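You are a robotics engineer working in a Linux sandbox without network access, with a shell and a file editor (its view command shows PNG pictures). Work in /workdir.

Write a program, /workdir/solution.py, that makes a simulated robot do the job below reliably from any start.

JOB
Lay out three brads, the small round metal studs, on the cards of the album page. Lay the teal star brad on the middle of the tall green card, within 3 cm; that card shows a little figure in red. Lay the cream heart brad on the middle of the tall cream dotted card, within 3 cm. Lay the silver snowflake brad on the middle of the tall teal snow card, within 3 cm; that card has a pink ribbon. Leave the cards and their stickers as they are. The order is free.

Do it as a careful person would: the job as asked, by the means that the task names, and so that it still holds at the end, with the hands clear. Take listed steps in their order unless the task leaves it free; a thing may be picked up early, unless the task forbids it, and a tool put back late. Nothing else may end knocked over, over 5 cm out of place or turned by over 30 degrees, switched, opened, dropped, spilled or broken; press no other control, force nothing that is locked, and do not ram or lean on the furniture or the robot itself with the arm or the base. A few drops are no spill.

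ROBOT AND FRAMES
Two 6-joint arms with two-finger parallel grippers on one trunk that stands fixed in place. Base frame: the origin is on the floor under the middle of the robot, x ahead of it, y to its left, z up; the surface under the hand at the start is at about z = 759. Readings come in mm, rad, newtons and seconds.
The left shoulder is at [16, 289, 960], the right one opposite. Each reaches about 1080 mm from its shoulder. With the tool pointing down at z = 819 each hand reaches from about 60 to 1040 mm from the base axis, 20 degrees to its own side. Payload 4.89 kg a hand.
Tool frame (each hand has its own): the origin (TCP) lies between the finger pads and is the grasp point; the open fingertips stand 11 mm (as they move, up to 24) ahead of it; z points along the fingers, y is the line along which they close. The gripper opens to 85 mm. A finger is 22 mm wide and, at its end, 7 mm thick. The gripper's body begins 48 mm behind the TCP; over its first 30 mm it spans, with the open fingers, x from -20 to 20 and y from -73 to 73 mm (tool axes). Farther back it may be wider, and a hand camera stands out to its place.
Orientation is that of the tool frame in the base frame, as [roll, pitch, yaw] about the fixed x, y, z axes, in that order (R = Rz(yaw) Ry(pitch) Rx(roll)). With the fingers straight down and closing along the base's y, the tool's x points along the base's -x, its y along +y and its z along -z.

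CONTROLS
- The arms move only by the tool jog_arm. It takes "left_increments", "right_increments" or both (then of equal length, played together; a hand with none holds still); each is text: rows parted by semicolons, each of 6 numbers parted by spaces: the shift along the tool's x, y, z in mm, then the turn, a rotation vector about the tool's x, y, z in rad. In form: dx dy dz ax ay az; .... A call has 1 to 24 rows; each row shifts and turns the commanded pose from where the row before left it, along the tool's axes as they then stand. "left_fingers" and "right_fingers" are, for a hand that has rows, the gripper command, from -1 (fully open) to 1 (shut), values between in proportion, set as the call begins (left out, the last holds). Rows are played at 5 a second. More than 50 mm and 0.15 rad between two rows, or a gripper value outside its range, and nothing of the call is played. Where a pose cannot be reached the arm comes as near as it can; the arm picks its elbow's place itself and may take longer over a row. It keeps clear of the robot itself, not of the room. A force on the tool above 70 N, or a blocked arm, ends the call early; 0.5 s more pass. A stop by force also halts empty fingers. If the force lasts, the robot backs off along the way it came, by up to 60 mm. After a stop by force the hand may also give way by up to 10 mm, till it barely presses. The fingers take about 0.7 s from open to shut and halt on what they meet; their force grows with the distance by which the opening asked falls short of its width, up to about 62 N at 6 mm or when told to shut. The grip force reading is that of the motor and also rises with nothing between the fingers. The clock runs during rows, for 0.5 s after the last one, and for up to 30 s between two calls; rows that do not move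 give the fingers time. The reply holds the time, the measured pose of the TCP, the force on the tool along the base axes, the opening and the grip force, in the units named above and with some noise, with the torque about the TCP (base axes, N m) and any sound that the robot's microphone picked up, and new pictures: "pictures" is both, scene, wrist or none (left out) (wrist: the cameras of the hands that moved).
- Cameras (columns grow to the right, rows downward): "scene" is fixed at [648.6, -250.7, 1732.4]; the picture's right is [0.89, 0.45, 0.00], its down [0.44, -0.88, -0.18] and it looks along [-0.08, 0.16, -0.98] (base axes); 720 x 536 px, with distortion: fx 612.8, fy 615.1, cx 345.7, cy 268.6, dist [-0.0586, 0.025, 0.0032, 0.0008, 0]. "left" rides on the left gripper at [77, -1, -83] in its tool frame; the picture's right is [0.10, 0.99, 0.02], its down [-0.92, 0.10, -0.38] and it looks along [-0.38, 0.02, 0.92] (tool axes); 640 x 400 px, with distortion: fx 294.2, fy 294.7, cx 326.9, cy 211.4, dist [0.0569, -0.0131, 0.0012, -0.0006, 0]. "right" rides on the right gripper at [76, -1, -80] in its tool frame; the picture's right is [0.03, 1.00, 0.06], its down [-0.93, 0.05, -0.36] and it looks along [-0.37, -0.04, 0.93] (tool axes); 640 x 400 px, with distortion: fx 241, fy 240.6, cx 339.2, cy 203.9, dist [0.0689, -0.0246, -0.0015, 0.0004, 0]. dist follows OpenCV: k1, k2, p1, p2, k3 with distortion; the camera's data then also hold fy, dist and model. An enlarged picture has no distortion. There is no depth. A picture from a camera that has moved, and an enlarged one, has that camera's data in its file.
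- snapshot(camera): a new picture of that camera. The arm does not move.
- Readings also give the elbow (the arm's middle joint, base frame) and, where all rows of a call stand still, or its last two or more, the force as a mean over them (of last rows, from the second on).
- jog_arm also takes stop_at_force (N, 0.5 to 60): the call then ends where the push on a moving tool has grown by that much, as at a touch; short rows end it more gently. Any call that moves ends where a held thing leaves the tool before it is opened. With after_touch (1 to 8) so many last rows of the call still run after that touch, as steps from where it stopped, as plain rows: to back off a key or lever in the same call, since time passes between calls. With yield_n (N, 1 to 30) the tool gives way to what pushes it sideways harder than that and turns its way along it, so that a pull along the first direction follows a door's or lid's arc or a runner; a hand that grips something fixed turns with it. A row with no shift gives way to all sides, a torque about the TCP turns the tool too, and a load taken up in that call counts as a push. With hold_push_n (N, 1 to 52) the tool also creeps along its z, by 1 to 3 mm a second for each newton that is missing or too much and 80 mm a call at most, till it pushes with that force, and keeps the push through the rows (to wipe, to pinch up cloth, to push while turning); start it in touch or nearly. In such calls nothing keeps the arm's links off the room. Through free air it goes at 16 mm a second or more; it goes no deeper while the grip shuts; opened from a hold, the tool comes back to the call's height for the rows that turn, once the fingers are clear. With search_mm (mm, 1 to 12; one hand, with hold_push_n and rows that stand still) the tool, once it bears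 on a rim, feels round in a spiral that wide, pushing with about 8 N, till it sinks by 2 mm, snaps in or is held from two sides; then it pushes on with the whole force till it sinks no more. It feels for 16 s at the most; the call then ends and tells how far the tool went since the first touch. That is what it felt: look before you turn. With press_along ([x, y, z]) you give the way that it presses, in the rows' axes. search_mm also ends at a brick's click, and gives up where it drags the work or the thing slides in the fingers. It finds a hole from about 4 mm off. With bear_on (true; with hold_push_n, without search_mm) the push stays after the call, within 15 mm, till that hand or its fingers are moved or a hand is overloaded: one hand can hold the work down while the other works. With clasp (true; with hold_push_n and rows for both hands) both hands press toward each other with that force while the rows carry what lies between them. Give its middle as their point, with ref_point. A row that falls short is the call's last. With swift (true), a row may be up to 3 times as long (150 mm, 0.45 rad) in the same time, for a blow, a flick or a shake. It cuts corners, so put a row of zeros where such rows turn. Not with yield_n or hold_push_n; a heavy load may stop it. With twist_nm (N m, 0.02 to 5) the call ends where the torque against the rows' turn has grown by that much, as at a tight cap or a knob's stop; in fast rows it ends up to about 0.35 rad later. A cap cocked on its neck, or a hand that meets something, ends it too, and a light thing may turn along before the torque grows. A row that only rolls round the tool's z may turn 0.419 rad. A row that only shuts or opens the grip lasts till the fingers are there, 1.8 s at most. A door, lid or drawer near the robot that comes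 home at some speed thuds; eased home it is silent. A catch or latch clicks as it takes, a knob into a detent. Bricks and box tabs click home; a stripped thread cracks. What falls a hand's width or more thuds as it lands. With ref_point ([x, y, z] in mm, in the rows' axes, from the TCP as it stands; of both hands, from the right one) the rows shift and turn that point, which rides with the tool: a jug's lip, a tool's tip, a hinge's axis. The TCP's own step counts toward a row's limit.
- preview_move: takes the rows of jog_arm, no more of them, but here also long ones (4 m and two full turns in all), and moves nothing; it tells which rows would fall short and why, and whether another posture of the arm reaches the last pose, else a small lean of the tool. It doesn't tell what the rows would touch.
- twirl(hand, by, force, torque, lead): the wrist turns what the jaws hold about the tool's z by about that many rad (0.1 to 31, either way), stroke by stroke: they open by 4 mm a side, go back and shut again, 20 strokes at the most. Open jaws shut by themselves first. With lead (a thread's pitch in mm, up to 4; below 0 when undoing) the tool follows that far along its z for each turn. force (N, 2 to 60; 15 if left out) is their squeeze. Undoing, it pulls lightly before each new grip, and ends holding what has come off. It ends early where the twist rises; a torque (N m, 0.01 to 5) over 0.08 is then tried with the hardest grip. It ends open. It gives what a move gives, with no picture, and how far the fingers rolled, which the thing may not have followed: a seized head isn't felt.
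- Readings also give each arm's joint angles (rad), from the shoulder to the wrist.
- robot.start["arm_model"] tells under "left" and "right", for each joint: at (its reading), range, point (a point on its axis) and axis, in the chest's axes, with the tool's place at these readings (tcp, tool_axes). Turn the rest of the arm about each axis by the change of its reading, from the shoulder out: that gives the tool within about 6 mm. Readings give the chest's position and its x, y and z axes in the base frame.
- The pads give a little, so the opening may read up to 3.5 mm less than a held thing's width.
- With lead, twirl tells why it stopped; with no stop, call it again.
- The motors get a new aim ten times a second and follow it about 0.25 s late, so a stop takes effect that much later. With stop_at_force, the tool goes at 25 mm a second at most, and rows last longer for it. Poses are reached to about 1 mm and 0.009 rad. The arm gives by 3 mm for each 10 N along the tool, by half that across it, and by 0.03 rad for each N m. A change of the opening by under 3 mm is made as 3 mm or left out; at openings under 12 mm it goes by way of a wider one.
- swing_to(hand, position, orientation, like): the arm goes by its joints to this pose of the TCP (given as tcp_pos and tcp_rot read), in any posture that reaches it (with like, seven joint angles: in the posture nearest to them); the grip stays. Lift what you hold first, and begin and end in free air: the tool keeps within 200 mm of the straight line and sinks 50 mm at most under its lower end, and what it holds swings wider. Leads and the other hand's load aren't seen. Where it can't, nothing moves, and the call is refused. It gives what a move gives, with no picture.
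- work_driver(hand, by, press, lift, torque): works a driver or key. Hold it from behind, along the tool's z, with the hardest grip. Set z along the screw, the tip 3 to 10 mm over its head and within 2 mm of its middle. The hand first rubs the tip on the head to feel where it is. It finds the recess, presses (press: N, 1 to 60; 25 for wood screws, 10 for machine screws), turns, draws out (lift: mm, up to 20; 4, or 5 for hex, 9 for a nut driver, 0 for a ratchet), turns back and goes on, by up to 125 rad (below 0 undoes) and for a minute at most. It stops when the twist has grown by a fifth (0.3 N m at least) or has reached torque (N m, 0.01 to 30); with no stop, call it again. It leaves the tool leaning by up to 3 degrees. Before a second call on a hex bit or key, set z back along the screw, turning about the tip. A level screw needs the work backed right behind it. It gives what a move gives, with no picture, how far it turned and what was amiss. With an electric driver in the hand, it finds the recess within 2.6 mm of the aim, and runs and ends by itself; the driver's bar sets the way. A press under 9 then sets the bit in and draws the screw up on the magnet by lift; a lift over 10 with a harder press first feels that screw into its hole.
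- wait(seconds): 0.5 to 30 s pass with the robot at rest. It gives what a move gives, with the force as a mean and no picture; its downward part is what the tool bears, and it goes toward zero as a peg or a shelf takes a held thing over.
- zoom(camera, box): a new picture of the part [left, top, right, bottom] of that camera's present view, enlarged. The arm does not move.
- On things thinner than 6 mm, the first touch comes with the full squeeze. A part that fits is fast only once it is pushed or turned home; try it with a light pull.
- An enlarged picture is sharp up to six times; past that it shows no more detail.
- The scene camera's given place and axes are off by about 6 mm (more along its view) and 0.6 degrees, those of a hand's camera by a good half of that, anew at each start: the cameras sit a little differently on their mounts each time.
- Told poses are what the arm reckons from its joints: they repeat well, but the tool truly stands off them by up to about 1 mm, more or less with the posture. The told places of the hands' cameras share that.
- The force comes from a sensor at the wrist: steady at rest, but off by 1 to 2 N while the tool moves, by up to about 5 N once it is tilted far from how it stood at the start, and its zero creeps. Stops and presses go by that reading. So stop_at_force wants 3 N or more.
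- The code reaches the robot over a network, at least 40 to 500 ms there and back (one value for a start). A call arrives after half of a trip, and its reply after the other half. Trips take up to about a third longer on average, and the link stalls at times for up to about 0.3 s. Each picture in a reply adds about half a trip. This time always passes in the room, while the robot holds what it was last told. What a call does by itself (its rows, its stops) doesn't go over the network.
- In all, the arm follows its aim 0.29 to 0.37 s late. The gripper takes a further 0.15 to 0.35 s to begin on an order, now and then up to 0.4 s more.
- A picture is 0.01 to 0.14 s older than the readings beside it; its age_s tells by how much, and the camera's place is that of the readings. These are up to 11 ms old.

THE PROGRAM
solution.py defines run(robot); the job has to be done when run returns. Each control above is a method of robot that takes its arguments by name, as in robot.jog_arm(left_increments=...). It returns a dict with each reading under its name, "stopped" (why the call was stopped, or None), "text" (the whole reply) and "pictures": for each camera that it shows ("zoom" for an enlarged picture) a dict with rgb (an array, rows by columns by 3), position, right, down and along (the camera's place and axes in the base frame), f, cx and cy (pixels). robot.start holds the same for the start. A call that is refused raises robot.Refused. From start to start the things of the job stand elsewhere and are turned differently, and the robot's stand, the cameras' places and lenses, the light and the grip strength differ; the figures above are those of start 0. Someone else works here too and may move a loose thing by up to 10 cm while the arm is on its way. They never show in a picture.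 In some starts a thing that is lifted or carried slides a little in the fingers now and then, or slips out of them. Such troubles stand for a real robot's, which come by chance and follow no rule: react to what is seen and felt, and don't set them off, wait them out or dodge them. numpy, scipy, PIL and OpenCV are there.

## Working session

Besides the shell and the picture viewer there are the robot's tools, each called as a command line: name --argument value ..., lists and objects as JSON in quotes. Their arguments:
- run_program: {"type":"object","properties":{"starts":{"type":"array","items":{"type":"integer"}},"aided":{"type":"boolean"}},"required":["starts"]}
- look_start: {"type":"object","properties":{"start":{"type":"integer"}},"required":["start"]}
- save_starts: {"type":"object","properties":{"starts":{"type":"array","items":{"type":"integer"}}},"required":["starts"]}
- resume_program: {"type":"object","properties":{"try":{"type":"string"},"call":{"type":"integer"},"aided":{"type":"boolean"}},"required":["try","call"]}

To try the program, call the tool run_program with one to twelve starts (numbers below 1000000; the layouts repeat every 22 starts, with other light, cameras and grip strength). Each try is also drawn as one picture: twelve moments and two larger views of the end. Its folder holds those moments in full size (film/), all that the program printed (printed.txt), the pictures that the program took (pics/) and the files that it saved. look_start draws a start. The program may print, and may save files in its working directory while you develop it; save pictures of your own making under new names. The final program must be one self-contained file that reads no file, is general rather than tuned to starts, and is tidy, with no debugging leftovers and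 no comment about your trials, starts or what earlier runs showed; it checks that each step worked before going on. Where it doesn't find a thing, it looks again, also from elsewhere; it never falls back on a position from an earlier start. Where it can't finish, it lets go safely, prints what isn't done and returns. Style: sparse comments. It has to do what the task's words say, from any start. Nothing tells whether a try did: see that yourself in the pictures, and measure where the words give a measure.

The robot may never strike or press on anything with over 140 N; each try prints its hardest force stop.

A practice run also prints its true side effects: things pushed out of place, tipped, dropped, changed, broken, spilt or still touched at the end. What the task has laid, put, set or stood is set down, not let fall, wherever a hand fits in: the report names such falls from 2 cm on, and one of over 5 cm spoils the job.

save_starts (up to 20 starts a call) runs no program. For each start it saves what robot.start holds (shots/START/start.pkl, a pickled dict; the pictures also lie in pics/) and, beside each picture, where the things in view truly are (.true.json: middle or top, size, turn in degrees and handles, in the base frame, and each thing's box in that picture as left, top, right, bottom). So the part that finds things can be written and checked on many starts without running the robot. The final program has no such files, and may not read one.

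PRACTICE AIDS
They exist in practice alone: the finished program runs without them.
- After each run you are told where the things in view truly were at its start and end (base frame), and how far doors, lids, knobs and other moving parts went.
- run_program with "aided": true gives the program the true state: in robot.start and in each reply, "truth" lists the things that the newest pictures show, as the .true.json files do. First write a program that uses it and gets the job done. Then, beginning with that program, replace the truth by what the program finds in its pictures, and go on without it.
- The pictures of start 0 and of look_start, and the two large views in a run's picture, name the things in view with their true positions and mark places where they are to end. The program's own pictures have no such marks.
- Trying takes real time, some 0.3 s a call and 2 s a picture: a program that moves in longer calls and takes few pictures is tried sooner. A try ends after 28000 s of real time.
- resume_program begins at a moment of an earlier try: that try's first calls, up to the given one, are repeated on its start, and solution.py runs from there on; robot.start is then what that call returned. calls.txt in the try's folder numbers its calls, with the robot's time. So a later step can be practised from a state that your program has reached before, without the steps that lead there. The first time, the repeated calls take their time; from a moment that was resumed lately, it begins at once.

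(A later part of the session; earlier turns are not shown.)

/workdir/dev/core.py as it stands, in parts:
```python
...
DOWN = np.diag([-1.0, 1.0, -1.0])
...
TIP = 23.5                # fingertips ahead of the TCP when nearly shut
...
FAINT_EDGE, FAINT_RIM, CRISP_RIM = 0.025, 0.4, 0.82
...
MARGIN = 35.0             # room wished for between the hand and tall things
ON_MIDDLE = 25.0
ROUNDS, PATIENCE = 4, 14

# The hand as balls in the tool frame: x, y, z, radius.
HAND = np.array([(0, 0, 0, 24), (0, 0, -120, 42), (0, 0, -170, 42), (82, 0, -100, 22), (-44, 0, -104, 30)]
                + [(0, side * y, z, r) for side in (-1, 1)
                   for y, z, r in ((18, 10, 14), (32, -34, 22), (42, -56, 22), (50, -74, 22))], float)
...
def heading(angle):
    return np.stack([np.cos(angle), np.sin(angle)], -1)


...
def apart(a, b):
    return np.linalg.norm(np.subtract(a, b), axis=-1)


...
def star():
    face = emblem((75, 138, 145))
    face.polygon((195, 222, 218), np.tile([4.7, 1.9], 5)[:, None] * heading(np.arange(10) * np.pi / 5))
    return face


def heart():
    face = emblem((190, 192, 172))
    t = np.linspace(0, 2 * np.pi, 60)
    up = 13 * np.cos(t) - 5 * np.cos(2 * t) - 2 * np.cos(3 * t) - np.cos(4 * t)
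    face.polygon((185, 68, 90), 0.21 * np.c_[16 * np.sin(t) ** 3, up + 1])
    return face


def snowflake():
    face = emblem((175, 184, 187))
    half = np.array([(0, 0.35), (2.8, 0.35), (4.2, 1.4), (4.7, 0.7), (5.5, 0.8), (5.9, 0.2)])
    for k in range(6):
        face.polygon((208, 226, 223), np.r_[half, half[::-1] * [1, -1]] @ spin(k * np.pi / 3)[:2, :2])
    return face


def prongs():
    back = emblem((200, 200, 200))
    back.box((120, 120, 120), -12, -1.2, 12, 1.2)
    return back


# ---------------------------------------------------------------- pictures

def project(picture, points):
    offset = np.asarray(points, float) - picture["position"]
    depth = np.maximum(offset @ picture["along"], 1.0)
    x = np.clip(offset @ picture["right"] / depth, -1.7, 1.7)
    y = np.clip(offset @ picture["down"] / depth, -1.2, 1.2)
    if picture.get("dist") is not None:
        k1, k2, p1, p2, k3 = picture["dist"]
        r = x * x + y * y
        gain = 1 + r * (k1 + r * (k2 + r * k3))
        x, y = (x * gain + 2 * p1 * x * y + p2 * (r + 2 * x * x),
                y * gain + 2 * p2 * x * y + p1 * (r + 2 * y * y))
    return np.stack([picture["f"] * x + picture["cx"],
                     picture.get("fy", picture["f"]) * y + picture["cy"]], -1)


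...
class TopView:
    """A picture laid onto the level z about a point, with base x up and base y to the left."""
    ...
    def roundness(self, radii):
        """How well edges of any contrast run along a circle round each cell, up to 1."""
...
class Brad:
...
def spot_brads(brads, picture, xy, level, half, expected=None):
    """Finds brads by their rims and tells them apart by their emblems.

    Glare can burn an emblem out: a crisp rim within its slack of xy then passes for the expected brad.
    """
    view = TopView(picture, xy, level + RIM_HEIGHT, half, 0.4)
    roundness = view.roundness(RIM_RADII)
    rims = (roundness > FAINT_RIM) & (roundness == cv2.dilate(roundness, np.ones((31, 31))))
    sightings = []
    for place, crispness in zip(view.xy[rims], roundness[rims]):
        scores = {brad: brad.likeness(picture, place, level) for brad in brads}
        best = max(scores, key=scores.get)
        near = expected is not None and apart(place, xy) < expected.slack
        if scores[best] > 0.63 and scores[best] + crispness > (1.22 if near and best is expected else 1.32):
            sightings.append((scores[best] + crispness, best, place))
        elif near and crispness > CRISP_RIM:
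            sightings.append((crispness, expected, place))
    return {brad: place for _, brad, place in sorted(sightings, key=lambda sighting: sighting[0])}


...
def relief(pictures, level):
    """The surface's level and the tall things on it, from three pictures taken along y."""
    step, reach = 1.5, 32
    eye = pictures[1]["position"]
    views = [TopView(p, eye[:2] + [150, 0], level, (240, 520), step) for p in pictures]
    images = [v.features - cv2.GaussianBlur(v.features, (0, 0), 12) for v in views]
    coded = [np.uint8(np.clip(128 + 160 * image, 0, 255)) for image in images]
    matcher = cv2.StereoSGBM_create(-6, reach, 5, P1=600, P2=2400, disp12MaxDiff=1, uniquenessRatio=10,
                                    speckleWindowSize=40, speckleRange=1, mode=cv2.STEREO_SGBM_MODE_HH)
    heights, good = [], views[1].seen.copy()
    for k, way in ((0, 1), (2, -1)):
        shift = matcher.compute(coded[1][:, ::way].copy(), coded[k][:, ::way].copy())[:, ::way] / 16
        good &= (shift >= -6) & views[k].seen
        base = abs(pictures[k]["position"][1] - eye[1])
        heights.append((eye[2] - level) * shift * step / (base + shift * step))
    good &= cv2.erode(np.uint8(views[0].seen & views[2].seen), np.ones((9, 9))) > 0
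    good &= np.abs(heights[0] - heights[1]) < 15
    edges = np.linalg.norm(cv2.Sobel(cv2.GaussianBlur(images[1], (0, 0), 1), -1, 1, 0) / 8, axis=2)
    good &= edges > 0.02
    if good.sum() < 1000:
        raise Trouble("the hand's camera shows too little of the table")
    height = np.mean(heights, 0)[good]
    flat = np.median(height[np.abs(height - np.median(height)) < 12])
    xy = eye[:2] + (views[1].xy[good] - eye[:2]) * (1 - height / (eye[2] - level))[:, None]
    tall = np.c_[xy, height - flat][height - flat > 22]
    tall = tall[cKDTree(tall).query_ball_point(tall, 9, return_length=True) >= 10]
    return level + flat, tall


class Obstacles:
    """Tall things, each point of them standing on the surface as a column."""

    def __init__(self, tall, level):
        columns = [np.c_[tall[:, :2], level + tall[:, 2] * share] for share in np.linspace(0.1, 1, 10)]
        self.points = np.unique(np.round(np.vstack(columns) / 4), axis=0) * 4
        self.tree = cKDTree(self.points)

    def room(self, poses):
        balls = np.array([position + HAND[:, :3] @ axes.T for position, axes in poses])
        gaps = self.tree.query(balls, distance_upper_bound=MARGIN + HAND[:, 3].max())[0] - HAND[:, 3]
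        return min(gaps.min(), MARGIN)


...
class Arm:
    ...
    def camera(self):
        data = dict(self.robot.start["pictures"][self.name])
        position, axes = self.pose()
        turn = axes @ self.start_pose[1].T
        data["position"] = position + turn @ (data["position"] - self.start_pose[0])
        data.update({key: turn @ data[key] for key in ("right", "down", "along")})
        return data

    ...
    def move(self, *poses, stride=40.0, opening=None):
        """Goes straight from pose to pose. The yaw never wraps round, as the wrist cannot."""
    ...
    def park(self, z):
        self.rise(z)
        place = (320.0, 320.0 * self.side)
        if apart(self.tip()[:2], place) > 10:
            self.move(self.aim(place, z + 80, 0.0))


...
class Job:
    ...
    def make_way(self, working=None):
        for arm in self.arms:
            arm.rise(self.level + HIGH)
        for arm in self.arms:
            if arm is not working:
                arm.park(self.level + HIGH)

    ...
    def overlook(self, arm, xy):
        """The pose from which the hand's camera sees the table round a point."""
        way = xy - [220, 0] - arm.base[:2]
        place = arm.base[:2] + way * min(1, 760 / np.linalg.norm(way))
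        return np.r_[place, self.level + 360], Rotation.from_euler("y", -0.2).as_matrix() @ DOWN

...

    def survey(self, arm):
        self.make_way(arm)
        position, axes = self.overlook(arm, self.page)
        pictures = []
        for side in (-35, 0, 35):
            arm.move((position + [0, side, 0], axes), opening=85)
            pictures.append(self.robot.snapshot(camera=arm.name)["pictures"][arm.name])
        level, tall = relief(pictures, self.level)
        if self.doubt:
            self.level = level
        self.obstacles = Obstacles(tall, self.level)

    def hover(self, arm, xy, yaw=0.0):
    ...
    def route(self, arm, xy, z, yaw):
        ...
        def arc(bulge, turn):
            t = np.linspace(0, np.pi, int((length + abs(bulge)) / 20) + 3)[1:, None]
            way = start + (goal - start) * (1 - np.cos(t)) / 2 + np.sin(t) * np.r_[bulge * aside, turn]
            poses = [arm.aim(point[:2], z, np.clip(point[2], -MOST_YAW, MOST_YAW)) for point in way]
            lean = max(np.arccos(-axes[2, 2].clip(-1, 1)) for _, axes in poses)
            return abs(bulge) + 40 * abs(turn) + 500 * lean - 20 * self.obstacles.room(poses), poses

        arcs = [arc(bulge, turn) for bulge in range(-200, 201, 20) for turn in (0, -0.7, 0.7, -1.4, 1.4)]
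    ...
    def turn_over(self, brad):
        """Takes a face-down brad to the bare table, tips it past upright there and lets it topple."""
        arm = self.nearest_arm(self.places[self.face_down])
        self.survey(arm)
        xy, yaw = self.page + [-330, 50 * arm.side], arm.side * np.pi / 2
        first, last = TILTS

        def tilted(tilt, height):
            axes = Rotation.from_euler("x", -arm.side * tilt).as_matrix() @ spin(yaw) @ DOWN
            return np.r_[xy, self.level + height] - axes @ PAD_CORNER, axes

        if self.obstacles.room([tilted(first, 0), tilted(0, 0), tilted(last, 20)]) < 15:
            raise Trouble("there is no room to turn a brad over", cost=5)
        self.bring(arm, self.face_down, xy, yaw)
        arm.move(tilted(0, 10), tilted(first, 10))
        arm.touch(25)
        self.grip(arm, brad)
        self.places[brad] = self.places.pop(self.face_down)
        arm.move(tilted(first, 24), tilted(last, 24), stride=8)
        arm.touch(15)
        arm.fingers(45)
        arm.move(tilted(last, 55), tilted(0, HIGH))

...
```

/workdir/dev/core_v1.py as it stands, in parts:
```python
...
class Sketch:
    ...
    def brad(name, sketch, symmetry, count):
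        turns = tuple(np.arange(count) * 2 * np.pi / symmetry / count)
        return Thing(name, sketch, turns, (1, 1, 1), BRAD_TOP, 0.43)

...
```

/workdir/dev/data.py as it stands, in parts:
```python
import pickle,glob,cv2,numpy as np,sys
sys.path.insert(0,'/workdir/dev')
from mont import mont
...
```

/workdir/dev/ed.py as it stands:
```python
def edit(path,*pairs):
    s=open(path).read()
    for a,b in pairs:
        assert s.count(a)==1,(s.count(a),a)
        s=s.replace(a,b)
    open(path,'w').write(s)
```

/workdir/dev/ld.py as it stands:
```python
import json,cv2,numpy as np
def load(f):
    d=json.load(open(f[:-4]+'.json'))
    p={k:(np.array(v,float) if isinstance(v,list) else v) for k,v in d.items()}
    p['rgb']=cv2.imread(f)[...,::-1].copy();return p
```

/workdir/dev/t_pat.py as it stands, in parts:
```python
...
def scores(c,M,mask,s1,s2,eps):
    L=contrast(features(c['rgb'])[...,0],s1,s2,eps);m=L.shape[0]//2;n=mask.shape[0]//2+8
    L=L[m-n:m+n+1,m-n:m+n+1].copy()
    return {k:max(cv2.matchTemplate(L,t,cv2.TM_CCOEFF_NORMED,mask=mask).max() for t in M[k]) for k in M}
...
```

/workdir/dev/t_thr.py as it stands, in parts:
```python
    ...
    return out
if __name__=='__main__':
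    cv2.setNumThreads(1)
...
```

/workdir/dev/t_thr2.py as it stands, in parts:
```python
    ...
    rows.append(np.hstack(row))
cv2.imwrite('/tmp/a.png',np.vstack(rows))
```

```bash
cd /workdir && cat dev/ed.py && nproc && python - <<'E'
import sys;sys.path.insert(0,'dev')
from ed import edit
edit('dev/core.py',
('''    Glare can burn an emblem out: a crisp rim within its slack of xy then passes for the expected brad.
''','''    A brad's shadow can have a crisper rim than the brad itself, so weaker rims close to it are examined too.
    Glare can burn an emblem out: a crisp rim within its slack of xy then passes for the expected brad.
'''),
('''    rims = (roundness > FAINT_RIM) & (roundness == cv2.dilate(roundness, np.ones((31, 31))))
    sightings = []
    for place, crispness in zip(view.xy[rims], roundness[rims]):
''','''    peak, crispest = (cv2.dilate(roundness, np.ones((size, size))) for size in (11, 35))
    rims = (crispest > FAINT_RIM) & (roundness == peak) & (roundness > 0.62 * crispest)
    sightings = []
    for place, own, crispness in zip(view.xy[rims], roundness[rims], crispest[rims]):
'''),
('''            sightings.append((scores[best] + crispness, best, place))
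        elif near and crispness > CRISP_RIM:
            sightings.append((crispness, expected, place))''','''            sightings.append((scores[best] + own, best, place))
        elif near and own > CRISP_RIM:
            sightings.append((own, expected, place))'''))
E
cat > dev/t_cmp.py <<'E'
import sys,glob,pickle;sys.path.insert(0,'/workdir/dev')
import numpy as np,cv2,core as N,core_v5 as O
from ld import load
from multiprocessing import Pool
cv2.setNumThreads(1)
LV={102:753,103:764,104:770,106:756,108:767,110:762,111:754,112:772,113:764,114:773,115:767,116:771,100:759,101:757,105:755,107:756,109:771,117:768,118:755,119:764,120:753,121:765}
def mk(M): return [M.Brad("star",M.star(),5,1),M.Brad("heart",M.heart(),1,1),M.Brad("snow",M.snowflake(),6,1),M.Brad("back",M.prongs(),2)]
BN,BO=mk(N),mk(O)
def go(f):
    p=load(f);lv=LV[int(f.split('start')[1][:3])];h,w=p['rgb'].shape[:2]
    d=p['along']+p['right']*(w/2-p['cx'])/p['f']+p['down']*(h/2-p['cy'])/p['f'];s=(lv-p['position'][2])/d[2];xy=(p['position']+s*d)[:2]
    half=min(160,1.2*s*max(h,w)/2/p['f'])
    o={b.name:q for b,q in O.spot_brads(BO,p,xy,lv,half).items()};n={b.name:q for b,q in N.spot_brads(BN,p,xy,lv,half).items()}
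    out=[]
    for k in set(o)|set(n):
        tag='same' if k in o and k in n and N.apart(o[k],n[k])<1 else 'new' if k in n else 'lost'
        q=n.get(k,o.get(k));out.append((f,k,tag,np.uint8(N.TopView(p,q,lv+3,20,0.4).rgb)))
    return out
if __name__=='__main__':
    fs=sorted(glob.glob('runs/02[567]_*/pics/*_zoom.png'));print(len(fs))
    R=sum(Pool().map(go,fs,8),[]);pickle.dump(R,open('/tmp/cmp.pkl','wb'))
    from collections import Counter;print(Counter((r[1],r[2]) for r in R))
    t=[]
    for f,k,tag,im in R:
        if tag!='same' or (k=='back' and '115' not in f and 't107' not in f):
            im=im[...,::-1].copy();cv2.putText(im,f'{tag} {k}',(1,10),0,0.4,(0,0,255),1);cv2.putText(im,f.split('start')[1][:3]+':'+f.split('/')[-1][:3],(1,97),0,0.4,(0,0,255),1);t.append(im)
    t=t[:96]
    while len(t)%12:t.append(t[0]*0)
    cv2.imwrite('/tmp/a.png',np.vstack([np.hstack(t[i:i+12]) for i in range(0,len(t),12)]))
E
time OMP_NUM_THREADS=1 timeout 570 python dev/t_cmp.py
```

```text
def edit(path,*pairs):
    s=open(path).read()
    for a,b in pairs:
        assert s.count(a)==1,(s.count(a),a)
        s=s.replace(a,b)
    open(path,'w').write(s)
2
1001
Counter({('star', 'same'): 280, ('heart', 'same'): 275, ('snow', 'same'): 219, ('back', 'same'): 66, ('back', 'new'): 10})
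real	5m6.235s
user	9m45.607s
sys	0m16.447s
```

View /tmp/a.png

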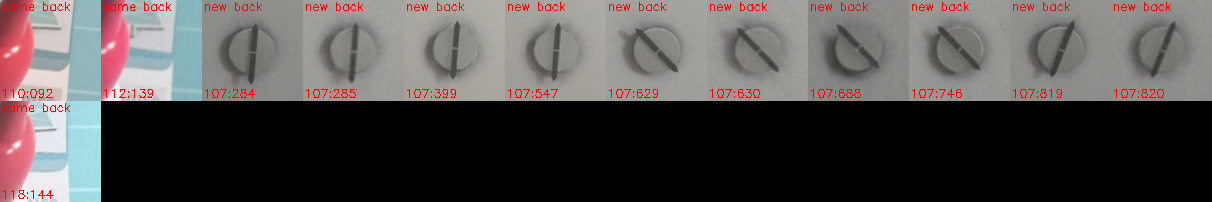

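```bash
cd /workdir && cat > /tmp/r.py <<'E'
import sys,glob,pickle;sys.path.insert(0,'/workdir/dev')
from core import *
class R: pass
out=[]
for f in sorted(glob.glob('shots/*/start.pkl')):
    r=R();r.start=pickle.load(open(f,'rb'))
    for name in ('left','right'):
        a=Arm(r,name);axes=Rotation.from_euler("y",-0.2).as_matrix()@DOWN
        a.state={name+'_tcp_pos':[580,0,759+360],name+'_tcp_rot':Rotation.from_matrix(axes).as_euler('xyz')}
        c=a.camera();h,w=c['rgb'].shape[:2];row=[]
        for x in (540,620,720):
            ys=np.arange(-600,601,5.);px=project(c,np.c_[np.full(len(ys),x),ys,np.full(len(ys),759+85)])
            ok=(px[:,0]>0)&(px[:,0]<w)&(px[:,1]>0)&(px[:,1]<h)
            row.append(min(-ys[ok].min(),ys[ok].max())-35 if ok.any() else -999)
        xs=np.arange(300,800,5.);px=project(c,np.c_[xs,0*xs,0*xs+759+60]);row+= [xs[px[:,1]>0].min(),c['f']]
        out.append(row)
print(np.percentile(out,[0,5,50,95,100],axis=0).round())
E
python /tmp/r.py
```

```text
[[110. 300. 350. 445. 217.]
 [255. 305. 365. 455. 225.]
 [290. 345. 415. 485. 249.]
 [340. 395. 475. 520. 286.]
 [370. 420. 490. 535. 294.]]
```

```bash
cd /workdir && python - <<'E'
import sys,glob,pickle,numpy as np;sys.path.insert(0,'dev')
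P=np.array([pickle.load(open(f,'rb'))['pictures']['scene']['position'] for f in glob.glob('shots/*/start.pkl')]);print(P.min(0),P.max(0));print(P[P[:,0].argsort()][:6].round())
from ed import edit
edit('dev/core.py',
('''ON_MIDDLE = 25.0
ROUNDS, PATIENCE = 4, 14
''','''SURVEY_REACH = 250.0      # how far to either side a hand's camera sees a bottle whole
ON_MIDDLE = 25.0
ROUNDS, PATIENCE = 4, 22
'''),
('''    """Tall things, each point of them standing on the surface as a column."""

    def __init__(self, tall, level):
''','''    """Tall things, each point of them standing as a column. What lies beside the surveyed strip is blocked too."""

    def __init__(self, tall, level, strip=(-np.inf, np.inf)):
        self.strip = strip
'''),
('''    def room(self, poses):
        balls = np.array([position + HAND[:, :3] @ axes.T for position, axes in poses])
        gaps = self.tree.query(balls, distance_upper_bound=MARGIN + HAND[:, 3].max())[0] - HAND[:, 3]
        return min(gaps.min(), MARGIN)
''','''    def gaps(self, poses):
        balls = np.array([position + HAND[:, :3] @ axes.T for position, axes in poses])
        to_things = self.tree.query(balls, distance_upper_bound=MARGIN + HAND[:, 3].max())[0]
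        distances = np.min([to_things, balls[..., 1] - self.strip[0], self.strip[1] - balls[..., 1]], 0)
        return np.minimum((distances - HAND[:, 3]).min(1), MARGIN)

    def room(self, poses):
        return self.gaps(poses).min()
'''),
('place = (320.0, 320.0 * self.side)','place = (300.0, 380.0 * self.side)'),
('''    def survey(self, arm):
        self.make_way(arm)
        position, axes = self.overlook(arm, self.page)
        pictures = []
        for side in (-35, 0, 35):
            arm.move((position + [0, side, 0], axes), opening=85)
            pictures.append(self.robot.snapshot(camera=arm.name)["pictures"][arm.name])
        level, tall = relief(pictures, self.level)
        if self.doubt:
            self.level = level
        self.obstacles = Obstacles(tall, self.level)
''','''    def survey(self, arm, *places):
        """Maps the tall things round these places and round the page."""
        self.make_way(arm)
        stations = [np.clip(self.page, xy - [np.inf, 30], xy + [230, 30]) for xy in places]
        things, middles = [], []
        for station in [xy for xy in stations if apart(xy, self.page) > 20] + [self.page]:
            position, axes = self.overlook(arm, station)
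            pictures = []
            for side in (-35, 0, 35):
                arm.move((position + [0, side, 0], axes), opening=85)
                pictures.append(self.robot.snapshot(camera=arm.name)["pictures"][arm.name])
            level, tall = relief(pictures, self.level)
            things.append(tall)
            middles.append(position[1])
            if self.doubt:
                self.level = level
        strip = min(middles) - SURVEY_REACH, max(middles) + SURVEY_REACH
        self.obstacles = Obstacles(np.vstack(things), self.level, strip)
'''),
('''            return abs(bulge) + 40 * abs(turn) + 500 * lean - 20 * self.obstacles.room(poses), poses
''','''            gaps = self.obstacles.gaps(poses)
            return abs(bulge) + 40 * abs(turn) + 500 * lean - 20 * (gaps.min() + gaps.mean()), poses
'''),
('''        self.survey(arm)
        xy, yaw = self.page + [-330, 50 * arm.side], arm.side * np.pi / 2
''','''        xy, yaw = self.page + [-340, 50 * arm.side], arm.side * np.pi / 2
        self.survey(arm, xy + [0, 100 * arm.side], self.places[self.face_down])
'''),
('''        self.survey(arm)
        goal =''','''        self.survey(arm, self.places[brad])
        goal ='''))
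E
cat dev/core.py dev/tail.py > solution.py
```

```text
[ 104.  -531.6 1395.3] [1041.3  540.2 1994.4]
[[ 104.   12. 1994.]
 [ 349.  -83. 1691.]
 [ 363. -207. 1686.]
 [ 368.   32. 1717.]
 [ 383.  245. 1670.]
 [ 408.  161. 1724.]]
```

run_program --starts '[109,107,110,115]' --aided true

```text
start 109: the program ran to its end; ended at 210 s after 127 calls; force stops 0; side effects: none; picture: runs/029_start109/film.png
truly, at the start (base frame, mm): teal star brad middle [661.0, -186.0, 773.0], turned -91.0 degrees; green mouse card middle [728.0, 143.0, 771.0], turned -84.0 degrees; cream heart brad middle [560.0, 47.0, 773.0], turned 22.0 degrees; cream dotted card middle [883.0, 168.0, 771.0], turned -84.0 degrees; silver snowflake brad middle [596.0, -200.0, 773.0], turned -136.0 degrees; teal snow card middle [913.0, -38.0, 771.0], turned -84.0 degrees; white paint cap middle [653.0, -310.0, 850.0], turned -72.0 degrees; green paint bottle middle [653.0, -310.0, 811.0], turned -72.0 degrees; masking tape roll middle [612.0, 240.0, 780.0], turned -84.0 degrees; frosted snowflake middle [700.0, -142.0, 771.0], turned -84.0 degrees; white foam dot middle [605.0, 110.0, 771.0], turned -84.0 degrees; zigzag border cutout middle [740.0, -183.0, 771.0], turned -84.0 degrees; yellow square cutout middle [724.0, -128.0, 771.0], turned -84.0 degrees; red tip cap middle [763.0, -41.0, 893.0], turned -84.0 degrees; circle punch lever middle [703.0, -443.0, 828.0], turned to -15.0 degrees (shut -15.0, open 1.0); large backing scrap middle [761.0, -155.0, 770.0], turned -84.0 degrees
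truly, at the end (base frame, mm): teal star brad middle [728.0, 144.0, 774.0], turned -7.0 degrees; green mouse card middle [728.0, 143.0, 771.0], turned -84.0 degrees; cream heart brad middle [882.0, 169.0, 774.0], turned 8.0 degrees; cream dotted card middle [883.0, 168.0, 771.0], turned -84.0 degrees; silver snowflake brad middle [906.0, -43.0, 774.0], turned -128.0 degrees; teal snow card middle [913.0, -38.0, 771.0], turned -84.0 degrees; inner red case latch middle [557.0, 451.0, 792.0], turned to -0.0 degrees (shut 0.0, open 80.0); white paint cap middle [653.0, -310.0, 850.0], turned -72.0 degrees; green paint bottle middle [653.0, -310.0, 811.0], turned -72.0 degrees; masking tape roll middle [612.0, 240.0, 780.0], turned -84.0 degrees; tiny holly cutout middle [648.0, 354.0, 769.0], turned -36.0 degrees
truly, parts that move: circle punch lever turns from -15 (shut) to 1 (open) degrees: -15 at the start, -15 to -15 on the way, -15 at the end; inner red case latch turns from 0 (shut) to 80 (open) degrees: -0 at the start, -0 to -0 on the way, -0 at the end; outer red case latch turns from 0 (shut) to 80 (open) degrees: -0 at the start, -0 to -0 on the way, -0 at the end; silver snowflake brad short prong turns from 0 (shut) to 90 (open) degrees: 90 at the start, 90 to 90 on the way, 90 at the end; silver snowflake brad long prong turns from 0 (shut) to 90 (open) degrees: 90 at the start, 90 to 92.7 on the way, 92.7 at the end; teal star brad short prong turns from 0 (shut) to 90 (open) degrees: 90 at the start, 90 to 90.5 on the way, 90.5 at the end; teal star brad long prong turns from 0 (shut) to 90 (open) degrees: 90 at the start, 90 to 90.4 on the way, 90.4 at the end; cream heart brad short prong turns from 0 (shut) to 90 (open) degrees: 90 at the start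, 90 to 90 on the way, 90 at the end
The teal star brad lies on the middle of the green card.
The cream heart brad lies on the middle of the cream dotted card.
The silver snowflake brad lies on the middle of the teal snow card.

start 107: the program ran to its end; ended at 296 s after 154 calls; force stops 0; side effects: none; picture: runs/029_start107/film.png
truly, at the start (base frame, mm): teal star brad middle [571.0, -157.0, 758.0], turned -53.0 degrees; green mouse card middle [743.0, 87.0, 756.0], turned -92.0 degrees; cream heart brad middle [621.0, -165.0, 758.0], turned 110.0 degrees; cream dotted card middle [899.0, 90.0, 756.0], turned -92.0 degrees; silver snowflake brad middle [599.0, -234.0, 758.0], turned 119.0 degrees; teal snow card middle [901.0, -118.0, 756.0], turned -92.0 degrees; white paint cap middle [624.0, -361.0, 836.0], turned -108.0 degrees; circle punch lever middle [581.0, -431.0, 813.0], turned to -15.0 degrees (shut -15.0, open 1.0); green paint bottle middle [624.0, -361.0, 796.0], turned -108.0 degrees; masking tape roll middle [640.0, 198.0, 765.0], turned -92.0 degrees; white foam dot middle [616.0, 71.0, 756.0], turned -92.0 degrees; yellow circle punch middle [581.0, -431.0, 780.0], turned 44.0 degrees; frosted snowflake middle [676.0, -192.0, 756.0], turned -92.0 degrees; zigzag border cutout middle [710.0, -237.0, 756.0], turned -92.0 degrees; red tip cap middle [752.0, -100.0, 879.0], turned -92.0 degrees; small frosted pot middle [741.0, 249.0, 770.0], turned -92.0 degrees
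truly, at the end (base frame, mm): teal star brad middle [739.0, 88.0, 759.0], turned -17.0 degrees; green mouse card middle [743.0, 87.0, 756.0], turned -92.0 degrees; cream heart brad middle [896.0, 91.0, 759.0], turned -167.0 degrees; cream dotted card middle [899.0, 90.0, 756.0], turned -92.0 degrees; silver snowflake brad middle [891.0, -119.0, 759.0], turned -176.0 degrees; teal snow card middle [901.0, -118.0, 756.0], turned -92.0 degrees; circle punch lever middle [581.0, -431.0, 813.0], turned to -15.0 degrees (shut -15.0, open 1.0); circle punch ram middle [582.0, -432.0, 791.0], slid to -13.6 (shut -14.0, open 2.0); white paint cap middle [624.0, -361.0, 836.0], turned -108.0 degrees; yellow circle punch middle [581.0, -431.0, 780.0], turned 44.0 degrees; green paint bottle middle [624.0, -361.0, 796.0], turned -108.0 degrees; inner red case latch middle [624.0, 420.0, 776.0], turned to -0.0 degrees (shut 0.0, open 80.0)
truly, parts that move: circle punch lever turns from -15 (shut) to 1 (open) degrees: -15 at the start, -15 to -15 on the way, -15 at the end; inner red case latch turns from 0 (shut) to 80 (open) degrees: -0 at the start, -0 to -0 on the way, -0 at the end; teal star brad long prong turns from 0 (shut) to 90 (open) degrees: 90 at the start, 90 to 90 on the way, 90 at the end; teal star brad short prong turns from 0 (shut) to 90 (open) degrees: 90 at the start, 90 to 90 on the way, 90 at the end; cream heart brad long prong turns from 0 (shut) to 90 (open) degrees: 90 at the start, 90 to 90.3 on the way, 90.3 at the end; circle punch ram slides from -14 (shut) to 2 (open) mm: -13.6 at the start, -13.6 to -13.6 on the way, -13.6 at the end; cream heart brad short prong turns from 0 (shut) to 90 (open) degrees: 90 at the start, 90 to 90.1 on the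 way, 90.1 at the end; silver snowflake brad long prong turns from 0 (shut) to 90 (open) degrees: 90 at the start, 90 to 90 on the way, 90 at the end
cream heart brad: stopped in row 24 (left hand): the held thing left the tool; the commanded pose is now the measured one
The teal star brad lies on the middle of the green card.
The cream heart brad lies on the middle of the cream dotted card.
The silver snowflake brad lies on the middle of the teal snow card.

start 110: the program ran to its end; ended at 219 s after 143 calls; force stops 0; side effects: none; picture: runs/029_start110/film.png
truly, at the start (base frame, mm): teal star brad middle [529.0, -260.0, 764.0], turned -171.0 degrees; green mouse card middle [696.0, -1.0, 762.0], turned -96.0 degrees; cream heart brad middle [514.0, -84.0, 764.0], turned -117.0 degrees; cream dotted card middle [852.0, -9.0, 762.0], turned -96.0 degrees; silver snowflake brad middle [546.0, -156.0, 764.0], turned 3.0 degrees; teal snow card middle [839.0, -217.0, 762.0], turned -96.0 degrees; white paint cap middle [556.0, -481.0, 841.0], turned -152.0 degrees; green paint bottle middle [556.0, -481.0, 801.0], turned -152.0 degrees; circle punch lever middle [491.0, -513.0, 819.0], turned to -15.0 degrees (shut -15.0, open 1.0); dark grey cap middle [718.0, -362.0, 843.0], turned -96.0 degrees; yellow circle punch middle [491.0, -513.0, 785.0], turned 38.0 degrees; grey paint bottle middle [718.0, -362.0, 803.0], turned -96.0 degrees; zigzag border cutout middle [640.0, -322.0, 762.0], turned -96.0 degrees; eraser middle [652.0, -508.0, 765.0], turned -46.0 degrees; white paper label middle [683.0, -349.0, 761.0], turned -96.0 degrees; masking tape roll middle [602.0, 117.0, 771.0], turned -96.0 degrees
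truly, at the end (base frame, mm): teal star brad middle [699.0, -1.0, 765.0], turned 179.0 degrees; green mouse card middle [696.0, -1.0, 762.0], turned -96.0 degrees; cream heart brad middle [853.0, -8.0, 765.0], turned -164.0 degrees; cream dotted card middle [852.0, -9.0, 762.0], turned -96.0 degrees; silver snowflake brad middle [840.0, -218.0, 765.0], turned 3.0 degrees; teal snow card middle [839.0, -217.0, 762.0], turned -96.0 degrees; circle punch lever middle [491.0, -513.0, 819.0], turned to -15.0 degrees (shut -15.0, open 1.0); circle punch ram middle [492.0, -514.0, 797.0], slid to -13.6 (shut -14.0, open 2.0); white paint cap middle [556.0, -481.0, 841.0], turned -152.0 degrees; yellow circle punch middle [491.0, -513.0, 785.0], turned 38.0 degrees; green paint bottle middle [556.0, -481.0, 801.0], turned -152.0 degrees; inner red case latch middle [587.0, 333.0, 783.0], turned to -0.0 degrees (shut 0.0, open 80.0); frosted snowflake middle [609.0, -274.0, 761.0], turned -96.0 degrees; zigzag border cutout middle [640.0, -322.0, 762.0], turned -96.0 degrees; yellow square cutout middle [635.0, -265.0, 762.0], turned -96.0 degrees
truly, parts that move: circle punch lever turns from -15 (shut) to 1 (open) degrees: -15 at the start, -15 to -15 on the way, -15 at the end; inner red case latch turns from 0 (shut) to 80 (open) degrees: -0 at the start, -0 to -0 on the way, -0 at the end; outer red case latch turns from 0 (shut) to 80 (open) degrees: -0 at the start, -0 to -0 on the way, -0 at the end; silver snowflake brad long prong turns from 0 (shut) to 90 (open) degrees: 90 at the start, 90 to 90.9 on the way, 90.9 at the end; teal star brad long prong turns from 0 (shut) to 90 (open) degrees: 90 at the start, 90 to 90.5 on the way, 90.5 at the end; teal star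 brad short prong turns from 0 (shut) to 90 (open) degrees: 90 at the start, 90 to 91.1 on the way, 91.1 at the end; silver snowflake brad short prong turns from 0 (shut) to 90 (open) degrees: 90 at the start, 90 to 90.3 on the way, 90.3 at the end; circle punch ram slides from -14 (shut) to 2 (open) mm: -13.6 at the start, -13.6 to -13.6 on the way, -13.6 at the end
cream heart brad: the cream heart brad is not between the fingers
The teal star brad lies on the middle of the green card.
The cream heart brad lies on the middle of the cream dotted card.
The silver snowflake brad lies on the middle of the teal snow card.

start 115: the program ran to its end; ended at 234 s after 145 calls; force stops 0; side effects: none; picture: runs/029_start115/film.png
truly, at the start (base frame, mm): teal star brad middle [589.0, -79.0, 769.0], turned 78.0 degrees; green mouse card middle [703.0, 14.0, 767.0], turned -95.0 degrees; cream heart brad middle [534.0, -251.0, 769.0], turned -141.0 degrees; cream dotted card middle [860.0, 8.0, 767.0], turned -95.0 degrees; silver snowflake brad middle [563.0, -31.0, 769.0], turned 15.0 degrees; teal snow card middle [848.0, -200.0, 767.0], turned -95.0 degrees; dark grey cap middle [729.0, -347.0, 848.0], turned -95.0 degrees; white paint cap middle [606.0, -430.0, 846.0], turned -90.0 degrees; red tip cap middle [701.0, -173.0, 889.0], turned -95.0 degrees; grey paint bottle middle [729.0, -347.0, 808.0], turned -95.0 degrees; masking tape roll middle [608.0, 132.0, 776.0], turned -95.0 degrees; green paint bottle middle [606.0, -430.0, 806.0], turned -90.0 degrees; zigzag border cutout middle [650.0, -308.0, 767.0], turned -95.0 degrees; white paper label middle [694.0, -334.0, 766.0], turned -95.0 degrees; grey snowflake cutout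 middle [700.0, -306.0, 766.0], turned -95.0 degrees; pink ticket cutout middle [711.0, -321.0, 766.0], turned -95.0 degrees
truly, at the end (base frame, mm): teal star brad middle [710.0, 20.0, 770.0], turned 3.0 degrees; green mouse card middle [703.0, 14.0, 767.0], turned -95.0 degrees; cream heart brad middle [863.0, 12.0, 770.0], turned 173.0 degrees; cream dotted card middle [860.0, 8.0, 767.0], turned -95.0 degrees; silver snowflake brad middle [844.0, -201.0, 770.0], turned 0.0 degrees; teal snow card middle [848.0, -200.0, 767.0], turned -95.0 degrees; white paint cap middle [606.0, -430.0, 846.0], turned -90.0 degrees; circle punch lever middle [527.0, -588.0, 824.0], turned to -15.0 degrees (shut -15.0, open 1.0); green paint bottle middle [606.0, -430.0, 806.0], turned -90.0 degrees; inner red case latch middle [600.0, 351.0, 787.0], turned to -0.0 degrees (shut 0.0, open 80.0); yellow circle punch middle [526.0, -587.0, 790.0], turned 13.0 degrees; frosted snowflake middle [619.0, -260.0, 766.0], turned -95.0 degrees; outer red case latch middle [614.0, 546.0, 787.0], turned to -0.0 degrees (shut 0.0, open 80.0)
truly, parts that move: circle punch lever turns from -15 (shut) to 1 (open) degrees: -15 at the start, -15 to -15 on the way, -15 at the end; circle punch ram slides from -14 (shut) to 2 (open) mm: -13.6 at the start, -13.6 to -13.6 on the way, -13.6 at the end; inner red case latch turns from 0 (shut) to 80 (open) degrees: -0 at the start, -0 to -0 on the way, -0 at the end; outer red case latch turns from 0 (shut) to 80 (open) degrees: -0 at the start, -0 to -0 on the way, -0 at the end; teal star brad short prong turns from 0 (shut) to 90 (open) degrees: 90 at the start, 90 to 90.5 on the way, 90.5 at the end; teal star brad long prong turns from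 0 (shut) to 90 (open) degrees: 90 at the start, 90 to 90.7 on the way, 90.7 at the end; silver snowflake brad short prong turns from 0 (shut) to 90 (open) degrees: 90 at the start, 90 to 90.3 on the way, 90.3 at the end; silver snowflake brad long prong turns from 0 (shut) to 90 (open) degrees: 90 at the start, 90 to 90.6 on the way, 90.6 at the end
silver snowflake brad: the silver snowflake brad is not between the fingers
The teal star brad lies on the middle of the green card.
The cream heart brad lies on the middle of the cream dotted card.
The silver snowflake brad lies on the middle of the teal snow card.
```

```bash
cd /workdir && grep -h -E "route|relief" runs/029_*/log.txt | cut -c1-62 | tr '\n' ';' | sed 's/  */ /g' | cut -c1-2600; cat > dev/t_routes.py <<'E'
import sys,glob,pickle;sys.path.insert(0,'/workdir/dev')
from core import *
rows=[]
for run in sorted(glob.glob(f'runs/{sys.argv[1]}_*')):
    L=pickle.load(open(run+'/log.pkl','rb'));tr=L[-1]['truth'];ims=[];rel=[]
    page=np.mean([tr[k]['centre'][:2] for k in ('green mouse card','teal snow card')],0);lv=tr['teal snow card']['centre'][2]
    pts=[]
    for k,r,h in (('white paint cap',17,88),('dark grey cap',17,90),('red tip cap',22,95),('red tip cap',10,135),('circle punch lever',45,70)):
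        if k in tr: pts+=[np.c_[tr[k]['centre'][:2]+r*heading(np.arange(24)*np.pi/12),np.full(24,h)]]
    T=Obstacles(np.vstack(pts),lv);out=[]
    for e in L:
        if e['kind']=='relief': rel.append(e)
        if e['kind']=='route':
            p=dict(rel[0]['pics'][1]);p['rgb']=cv2.imdecode(p['rgb'],1);rel=[]
            v=TopView(p,page-[90,110],lv,(290,430),2.0);im=np.uint8(v.rgb*v.seen[...,None])[...,::-1].copy()
            at=lambda q:tuple(int(u) for u in ((v.corner-q[:2])/v.step)[::-1])
            for q in e['points'][::3]: cv2.circle(im,at(q),1,(0,0,255),-1)
            for pos,ax in e['poses']: cv2.circle(im,at(pos+TIP*ax[:,2]),2,(255,0,0),-1);cv2.circle(im,at(pos+ax@[82,0,-100]),1,(0,0,0),-1)
            ims.append(im);out.append(round(T.room(e['poses'])))
    print(run,out);rows.append(np.hstack(ims[-3:]))
cv2.imwrite('/tmp/a.png',np.vstack(rows))
E
echo; python dev/t_routes.py 029
```

```text
 relief 759.6 5553 131.07320070544088; relief 759.6 3406 130.30692013913168; route n 16 room 35 top 18 mid [671. -11. 797.]; relief 759.8 5473 132.74249667990225; relief 757.6 3705 131.24387710107186; route n 24 room 35 top 18 mid [724. 37. 797.]; relief 757.9 3277 131.03056389089753; relief 759.0 3787 132.04399896338734; route n 9 room 35 top 18 mid [829. 76. 798.]; relief 752.0 4541 124.91634792520614; relief 754.3 3029 125.69583164911532; route n 5 room 35 top 175 mid [ 890. -118. 954.]; relief 777.4 1746 88.49147319955713; relief 774.4 3369 123.44063237034469; route n 20 room 35 top 18 mid [661. 12. 812.]; relief 768.7 2465 96.25143042449098; relief 770.8 3141 126.50080677025767; route n 19 room 35 top 18 mid [741. 114. 812.]; relief 758.6 5734 130.96213695680217; relief 760.3 2583 129.9778360095149; route n 21 room 23 top 18 mid [ 781. -151. 812.]; relief 759.0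 4267 118.33645672742274; relief 757.8 4930 129.74404264148896; route n 17 room 35 top 18 mid [ 621. -118. 803.]; relief 764.1 3622 131.3209477451657; relief 762.3 3533 131.8082341239468; relief 762.9 3361 132.78362551263112; relief 762.9 3408 133.53022603654358; route n 14 room 35 top 18 mid [746. -23. 803.]; relief 762.8 3129 132.2726974218604; route n 23 room 35 top 18 mid [727. -71. 803.]; relief 765.8 3104 132.28696314278088; route n 9 room 35 top 18 mid [660. -21. 808.]; relief 767.5 3803 108.33741607999984; relief 766.3 3077 129.41587873321055; route n 27 room 35 top 18 mid [660. -49. 808.]; relief 767.1 2946 131.23936041237425; relief 766.5 3057 128.36839000246312; relief 766.7 2962 129.54683040983252; relief 766.7 2979 128.37541361831256; route n 22 room 35 top 18 mid [754. -62. 808.];

runs/029_start107 [35, 34, 35, 33]
runs/029_start109 [33, 35, 20]
runs/029_start110 [24, 35, 33]
runs/029_start115 [35, 31, 32]
```

View /tmp/a.png

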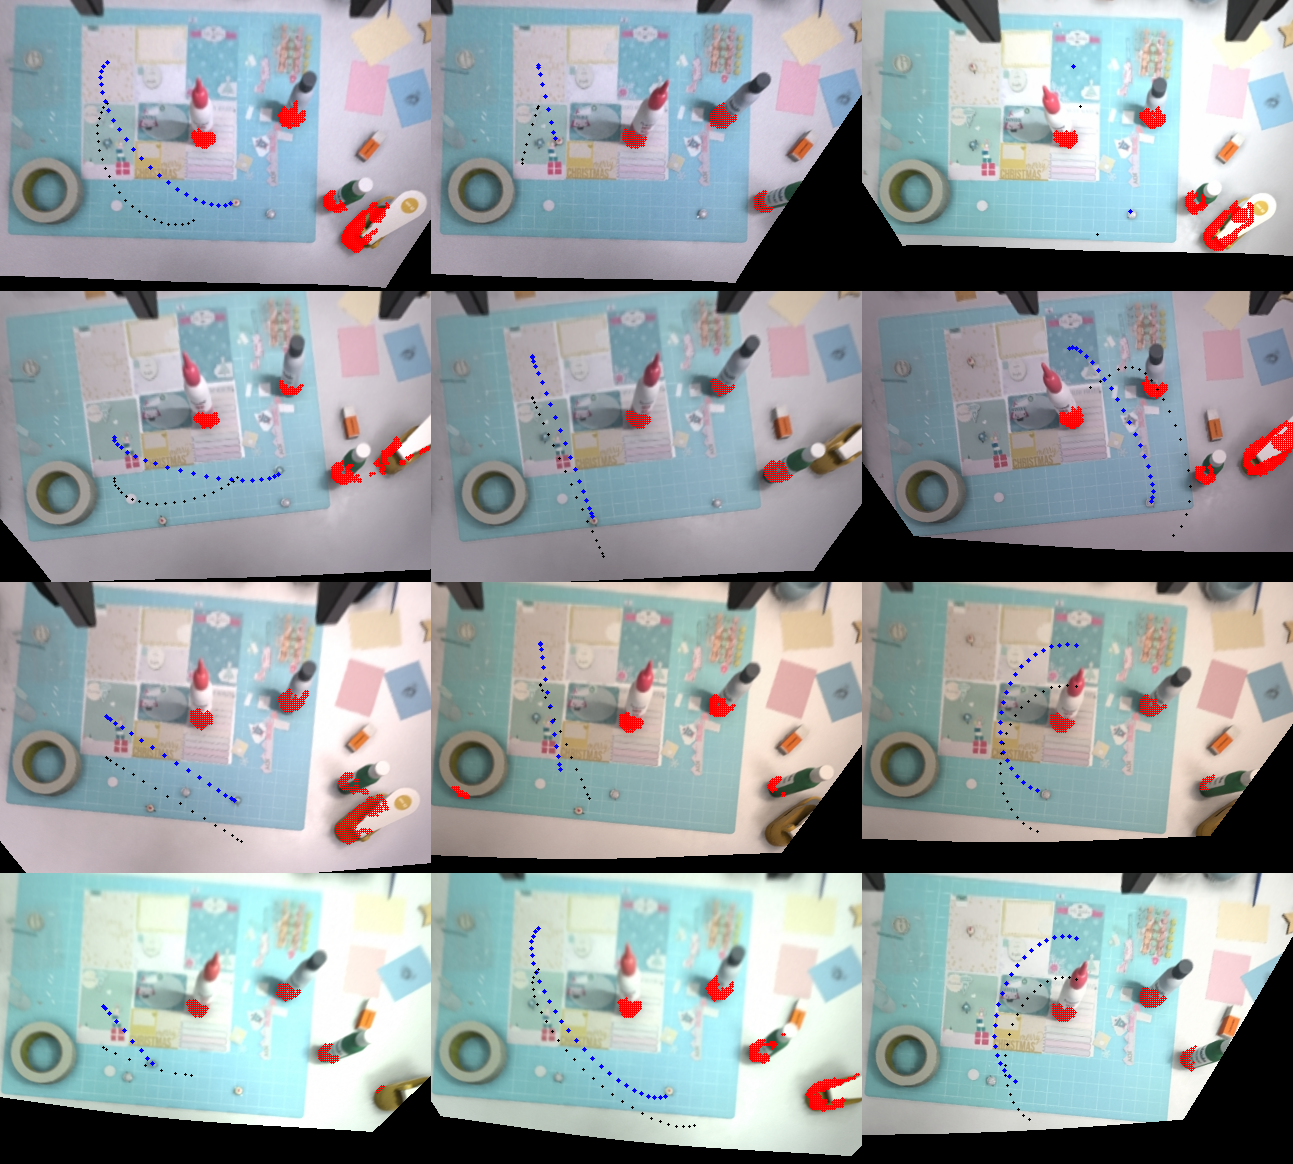

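```bash
cd /workdir && cp dev/core.py dev/core_v6.py && python - <<'E'
import sys;sys.path.insert(0,'dev')
from ed import edit
edit('dev/core.py',
('''    flat = np.median(height[np.abs(height - np.median(height)) < 12])
    xy = eye[:2] + (views[1].xy[good] - eye[:2]) * (1 - height / (eye[2] - level))[:, None]
    tall = np.c_[xy, height - flat][height - flat > 22]
    tall = tall[cKDTree(tall).query_ball_point(tall, 9, return_length=True) >= 10]
    return level + flat, tall
''','''    xy = eye[:2] + (views[1].xy[good] - eye[:2]) * (1 - height / (eye[2] - level))[:, None]
    terms, surface = np.c_[xy, np.ones(len(xy))], np.median(height)
    for tolerance in (12, 8, 5):
        flat = np.abs(height - surface) < tolerance
        surface = terms @ np.linalg.lstsq(terms[flat], height[flat], rcond=None)[0]
    tall = np.c_[xy, height - surface][height - surface > TALL]
    tall = tall[cKDTree(tall).query_ball_point(tall, 9, return_length=True) >= 10]
    return level + np.median(height[flat]), tall
'''),
('''SURVEY_REACH =''','''TALL = 13.0
SURVEY_REACH ='''))
E
cat > dev/t_rel2.py <<'E'
import sys,glob,pickle;sys.path.insert(0,'/workdir/dev')
import core
from core import *
from ld import load
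from t_cmp import LV
core.TALL=float(sys.argv[1])
ims=[];stat=[]
for run in sorted(glob.glob('runs/02[567]_*'))+sorted(glob.glob('runs/029_*')):
    s=int(run[-3:]);fs=[f for f in sorted(glob.glob(run+'/pics/*t.png')) if '000_' not in f][:24];lv=LV[s];im=None;allp=[]
    for k in range(0,len(fs)-2,3):
        P=[load(f) for f in fs[k:k+3]];l,t=relief(P,lv);allp.append(t)
        if im is None:
            v=TopView(P[1],P[1]['position'][:2]+[190,0],lv,(270,480),3.5);im=np.uint8(v.rgb*v.seen[...,None])[...,::-1].copy()
    t=np.vstack(allp)
    for q in t[t[:,2].argsort()]:
        r,c=((v.corner-q[:2])/v.step).astype(int)
        if 0<=r<im.shape[0] and 0<=c<im.shape[1]: im[r,c]=(0,0,255) if q[2]>22 else (255,0,0)
    ims.append(im)
ims=ims[:25]
cv2.imwrite('/tmp/a.png',np.vstack([np.hstack(ims[i:i+5]) for i in range(0,25,5)]))
E
time python dev/t_rel2.py 13
```

```text
real	0m26.804s
user	0m26.062s
sys	0m0.616s
```

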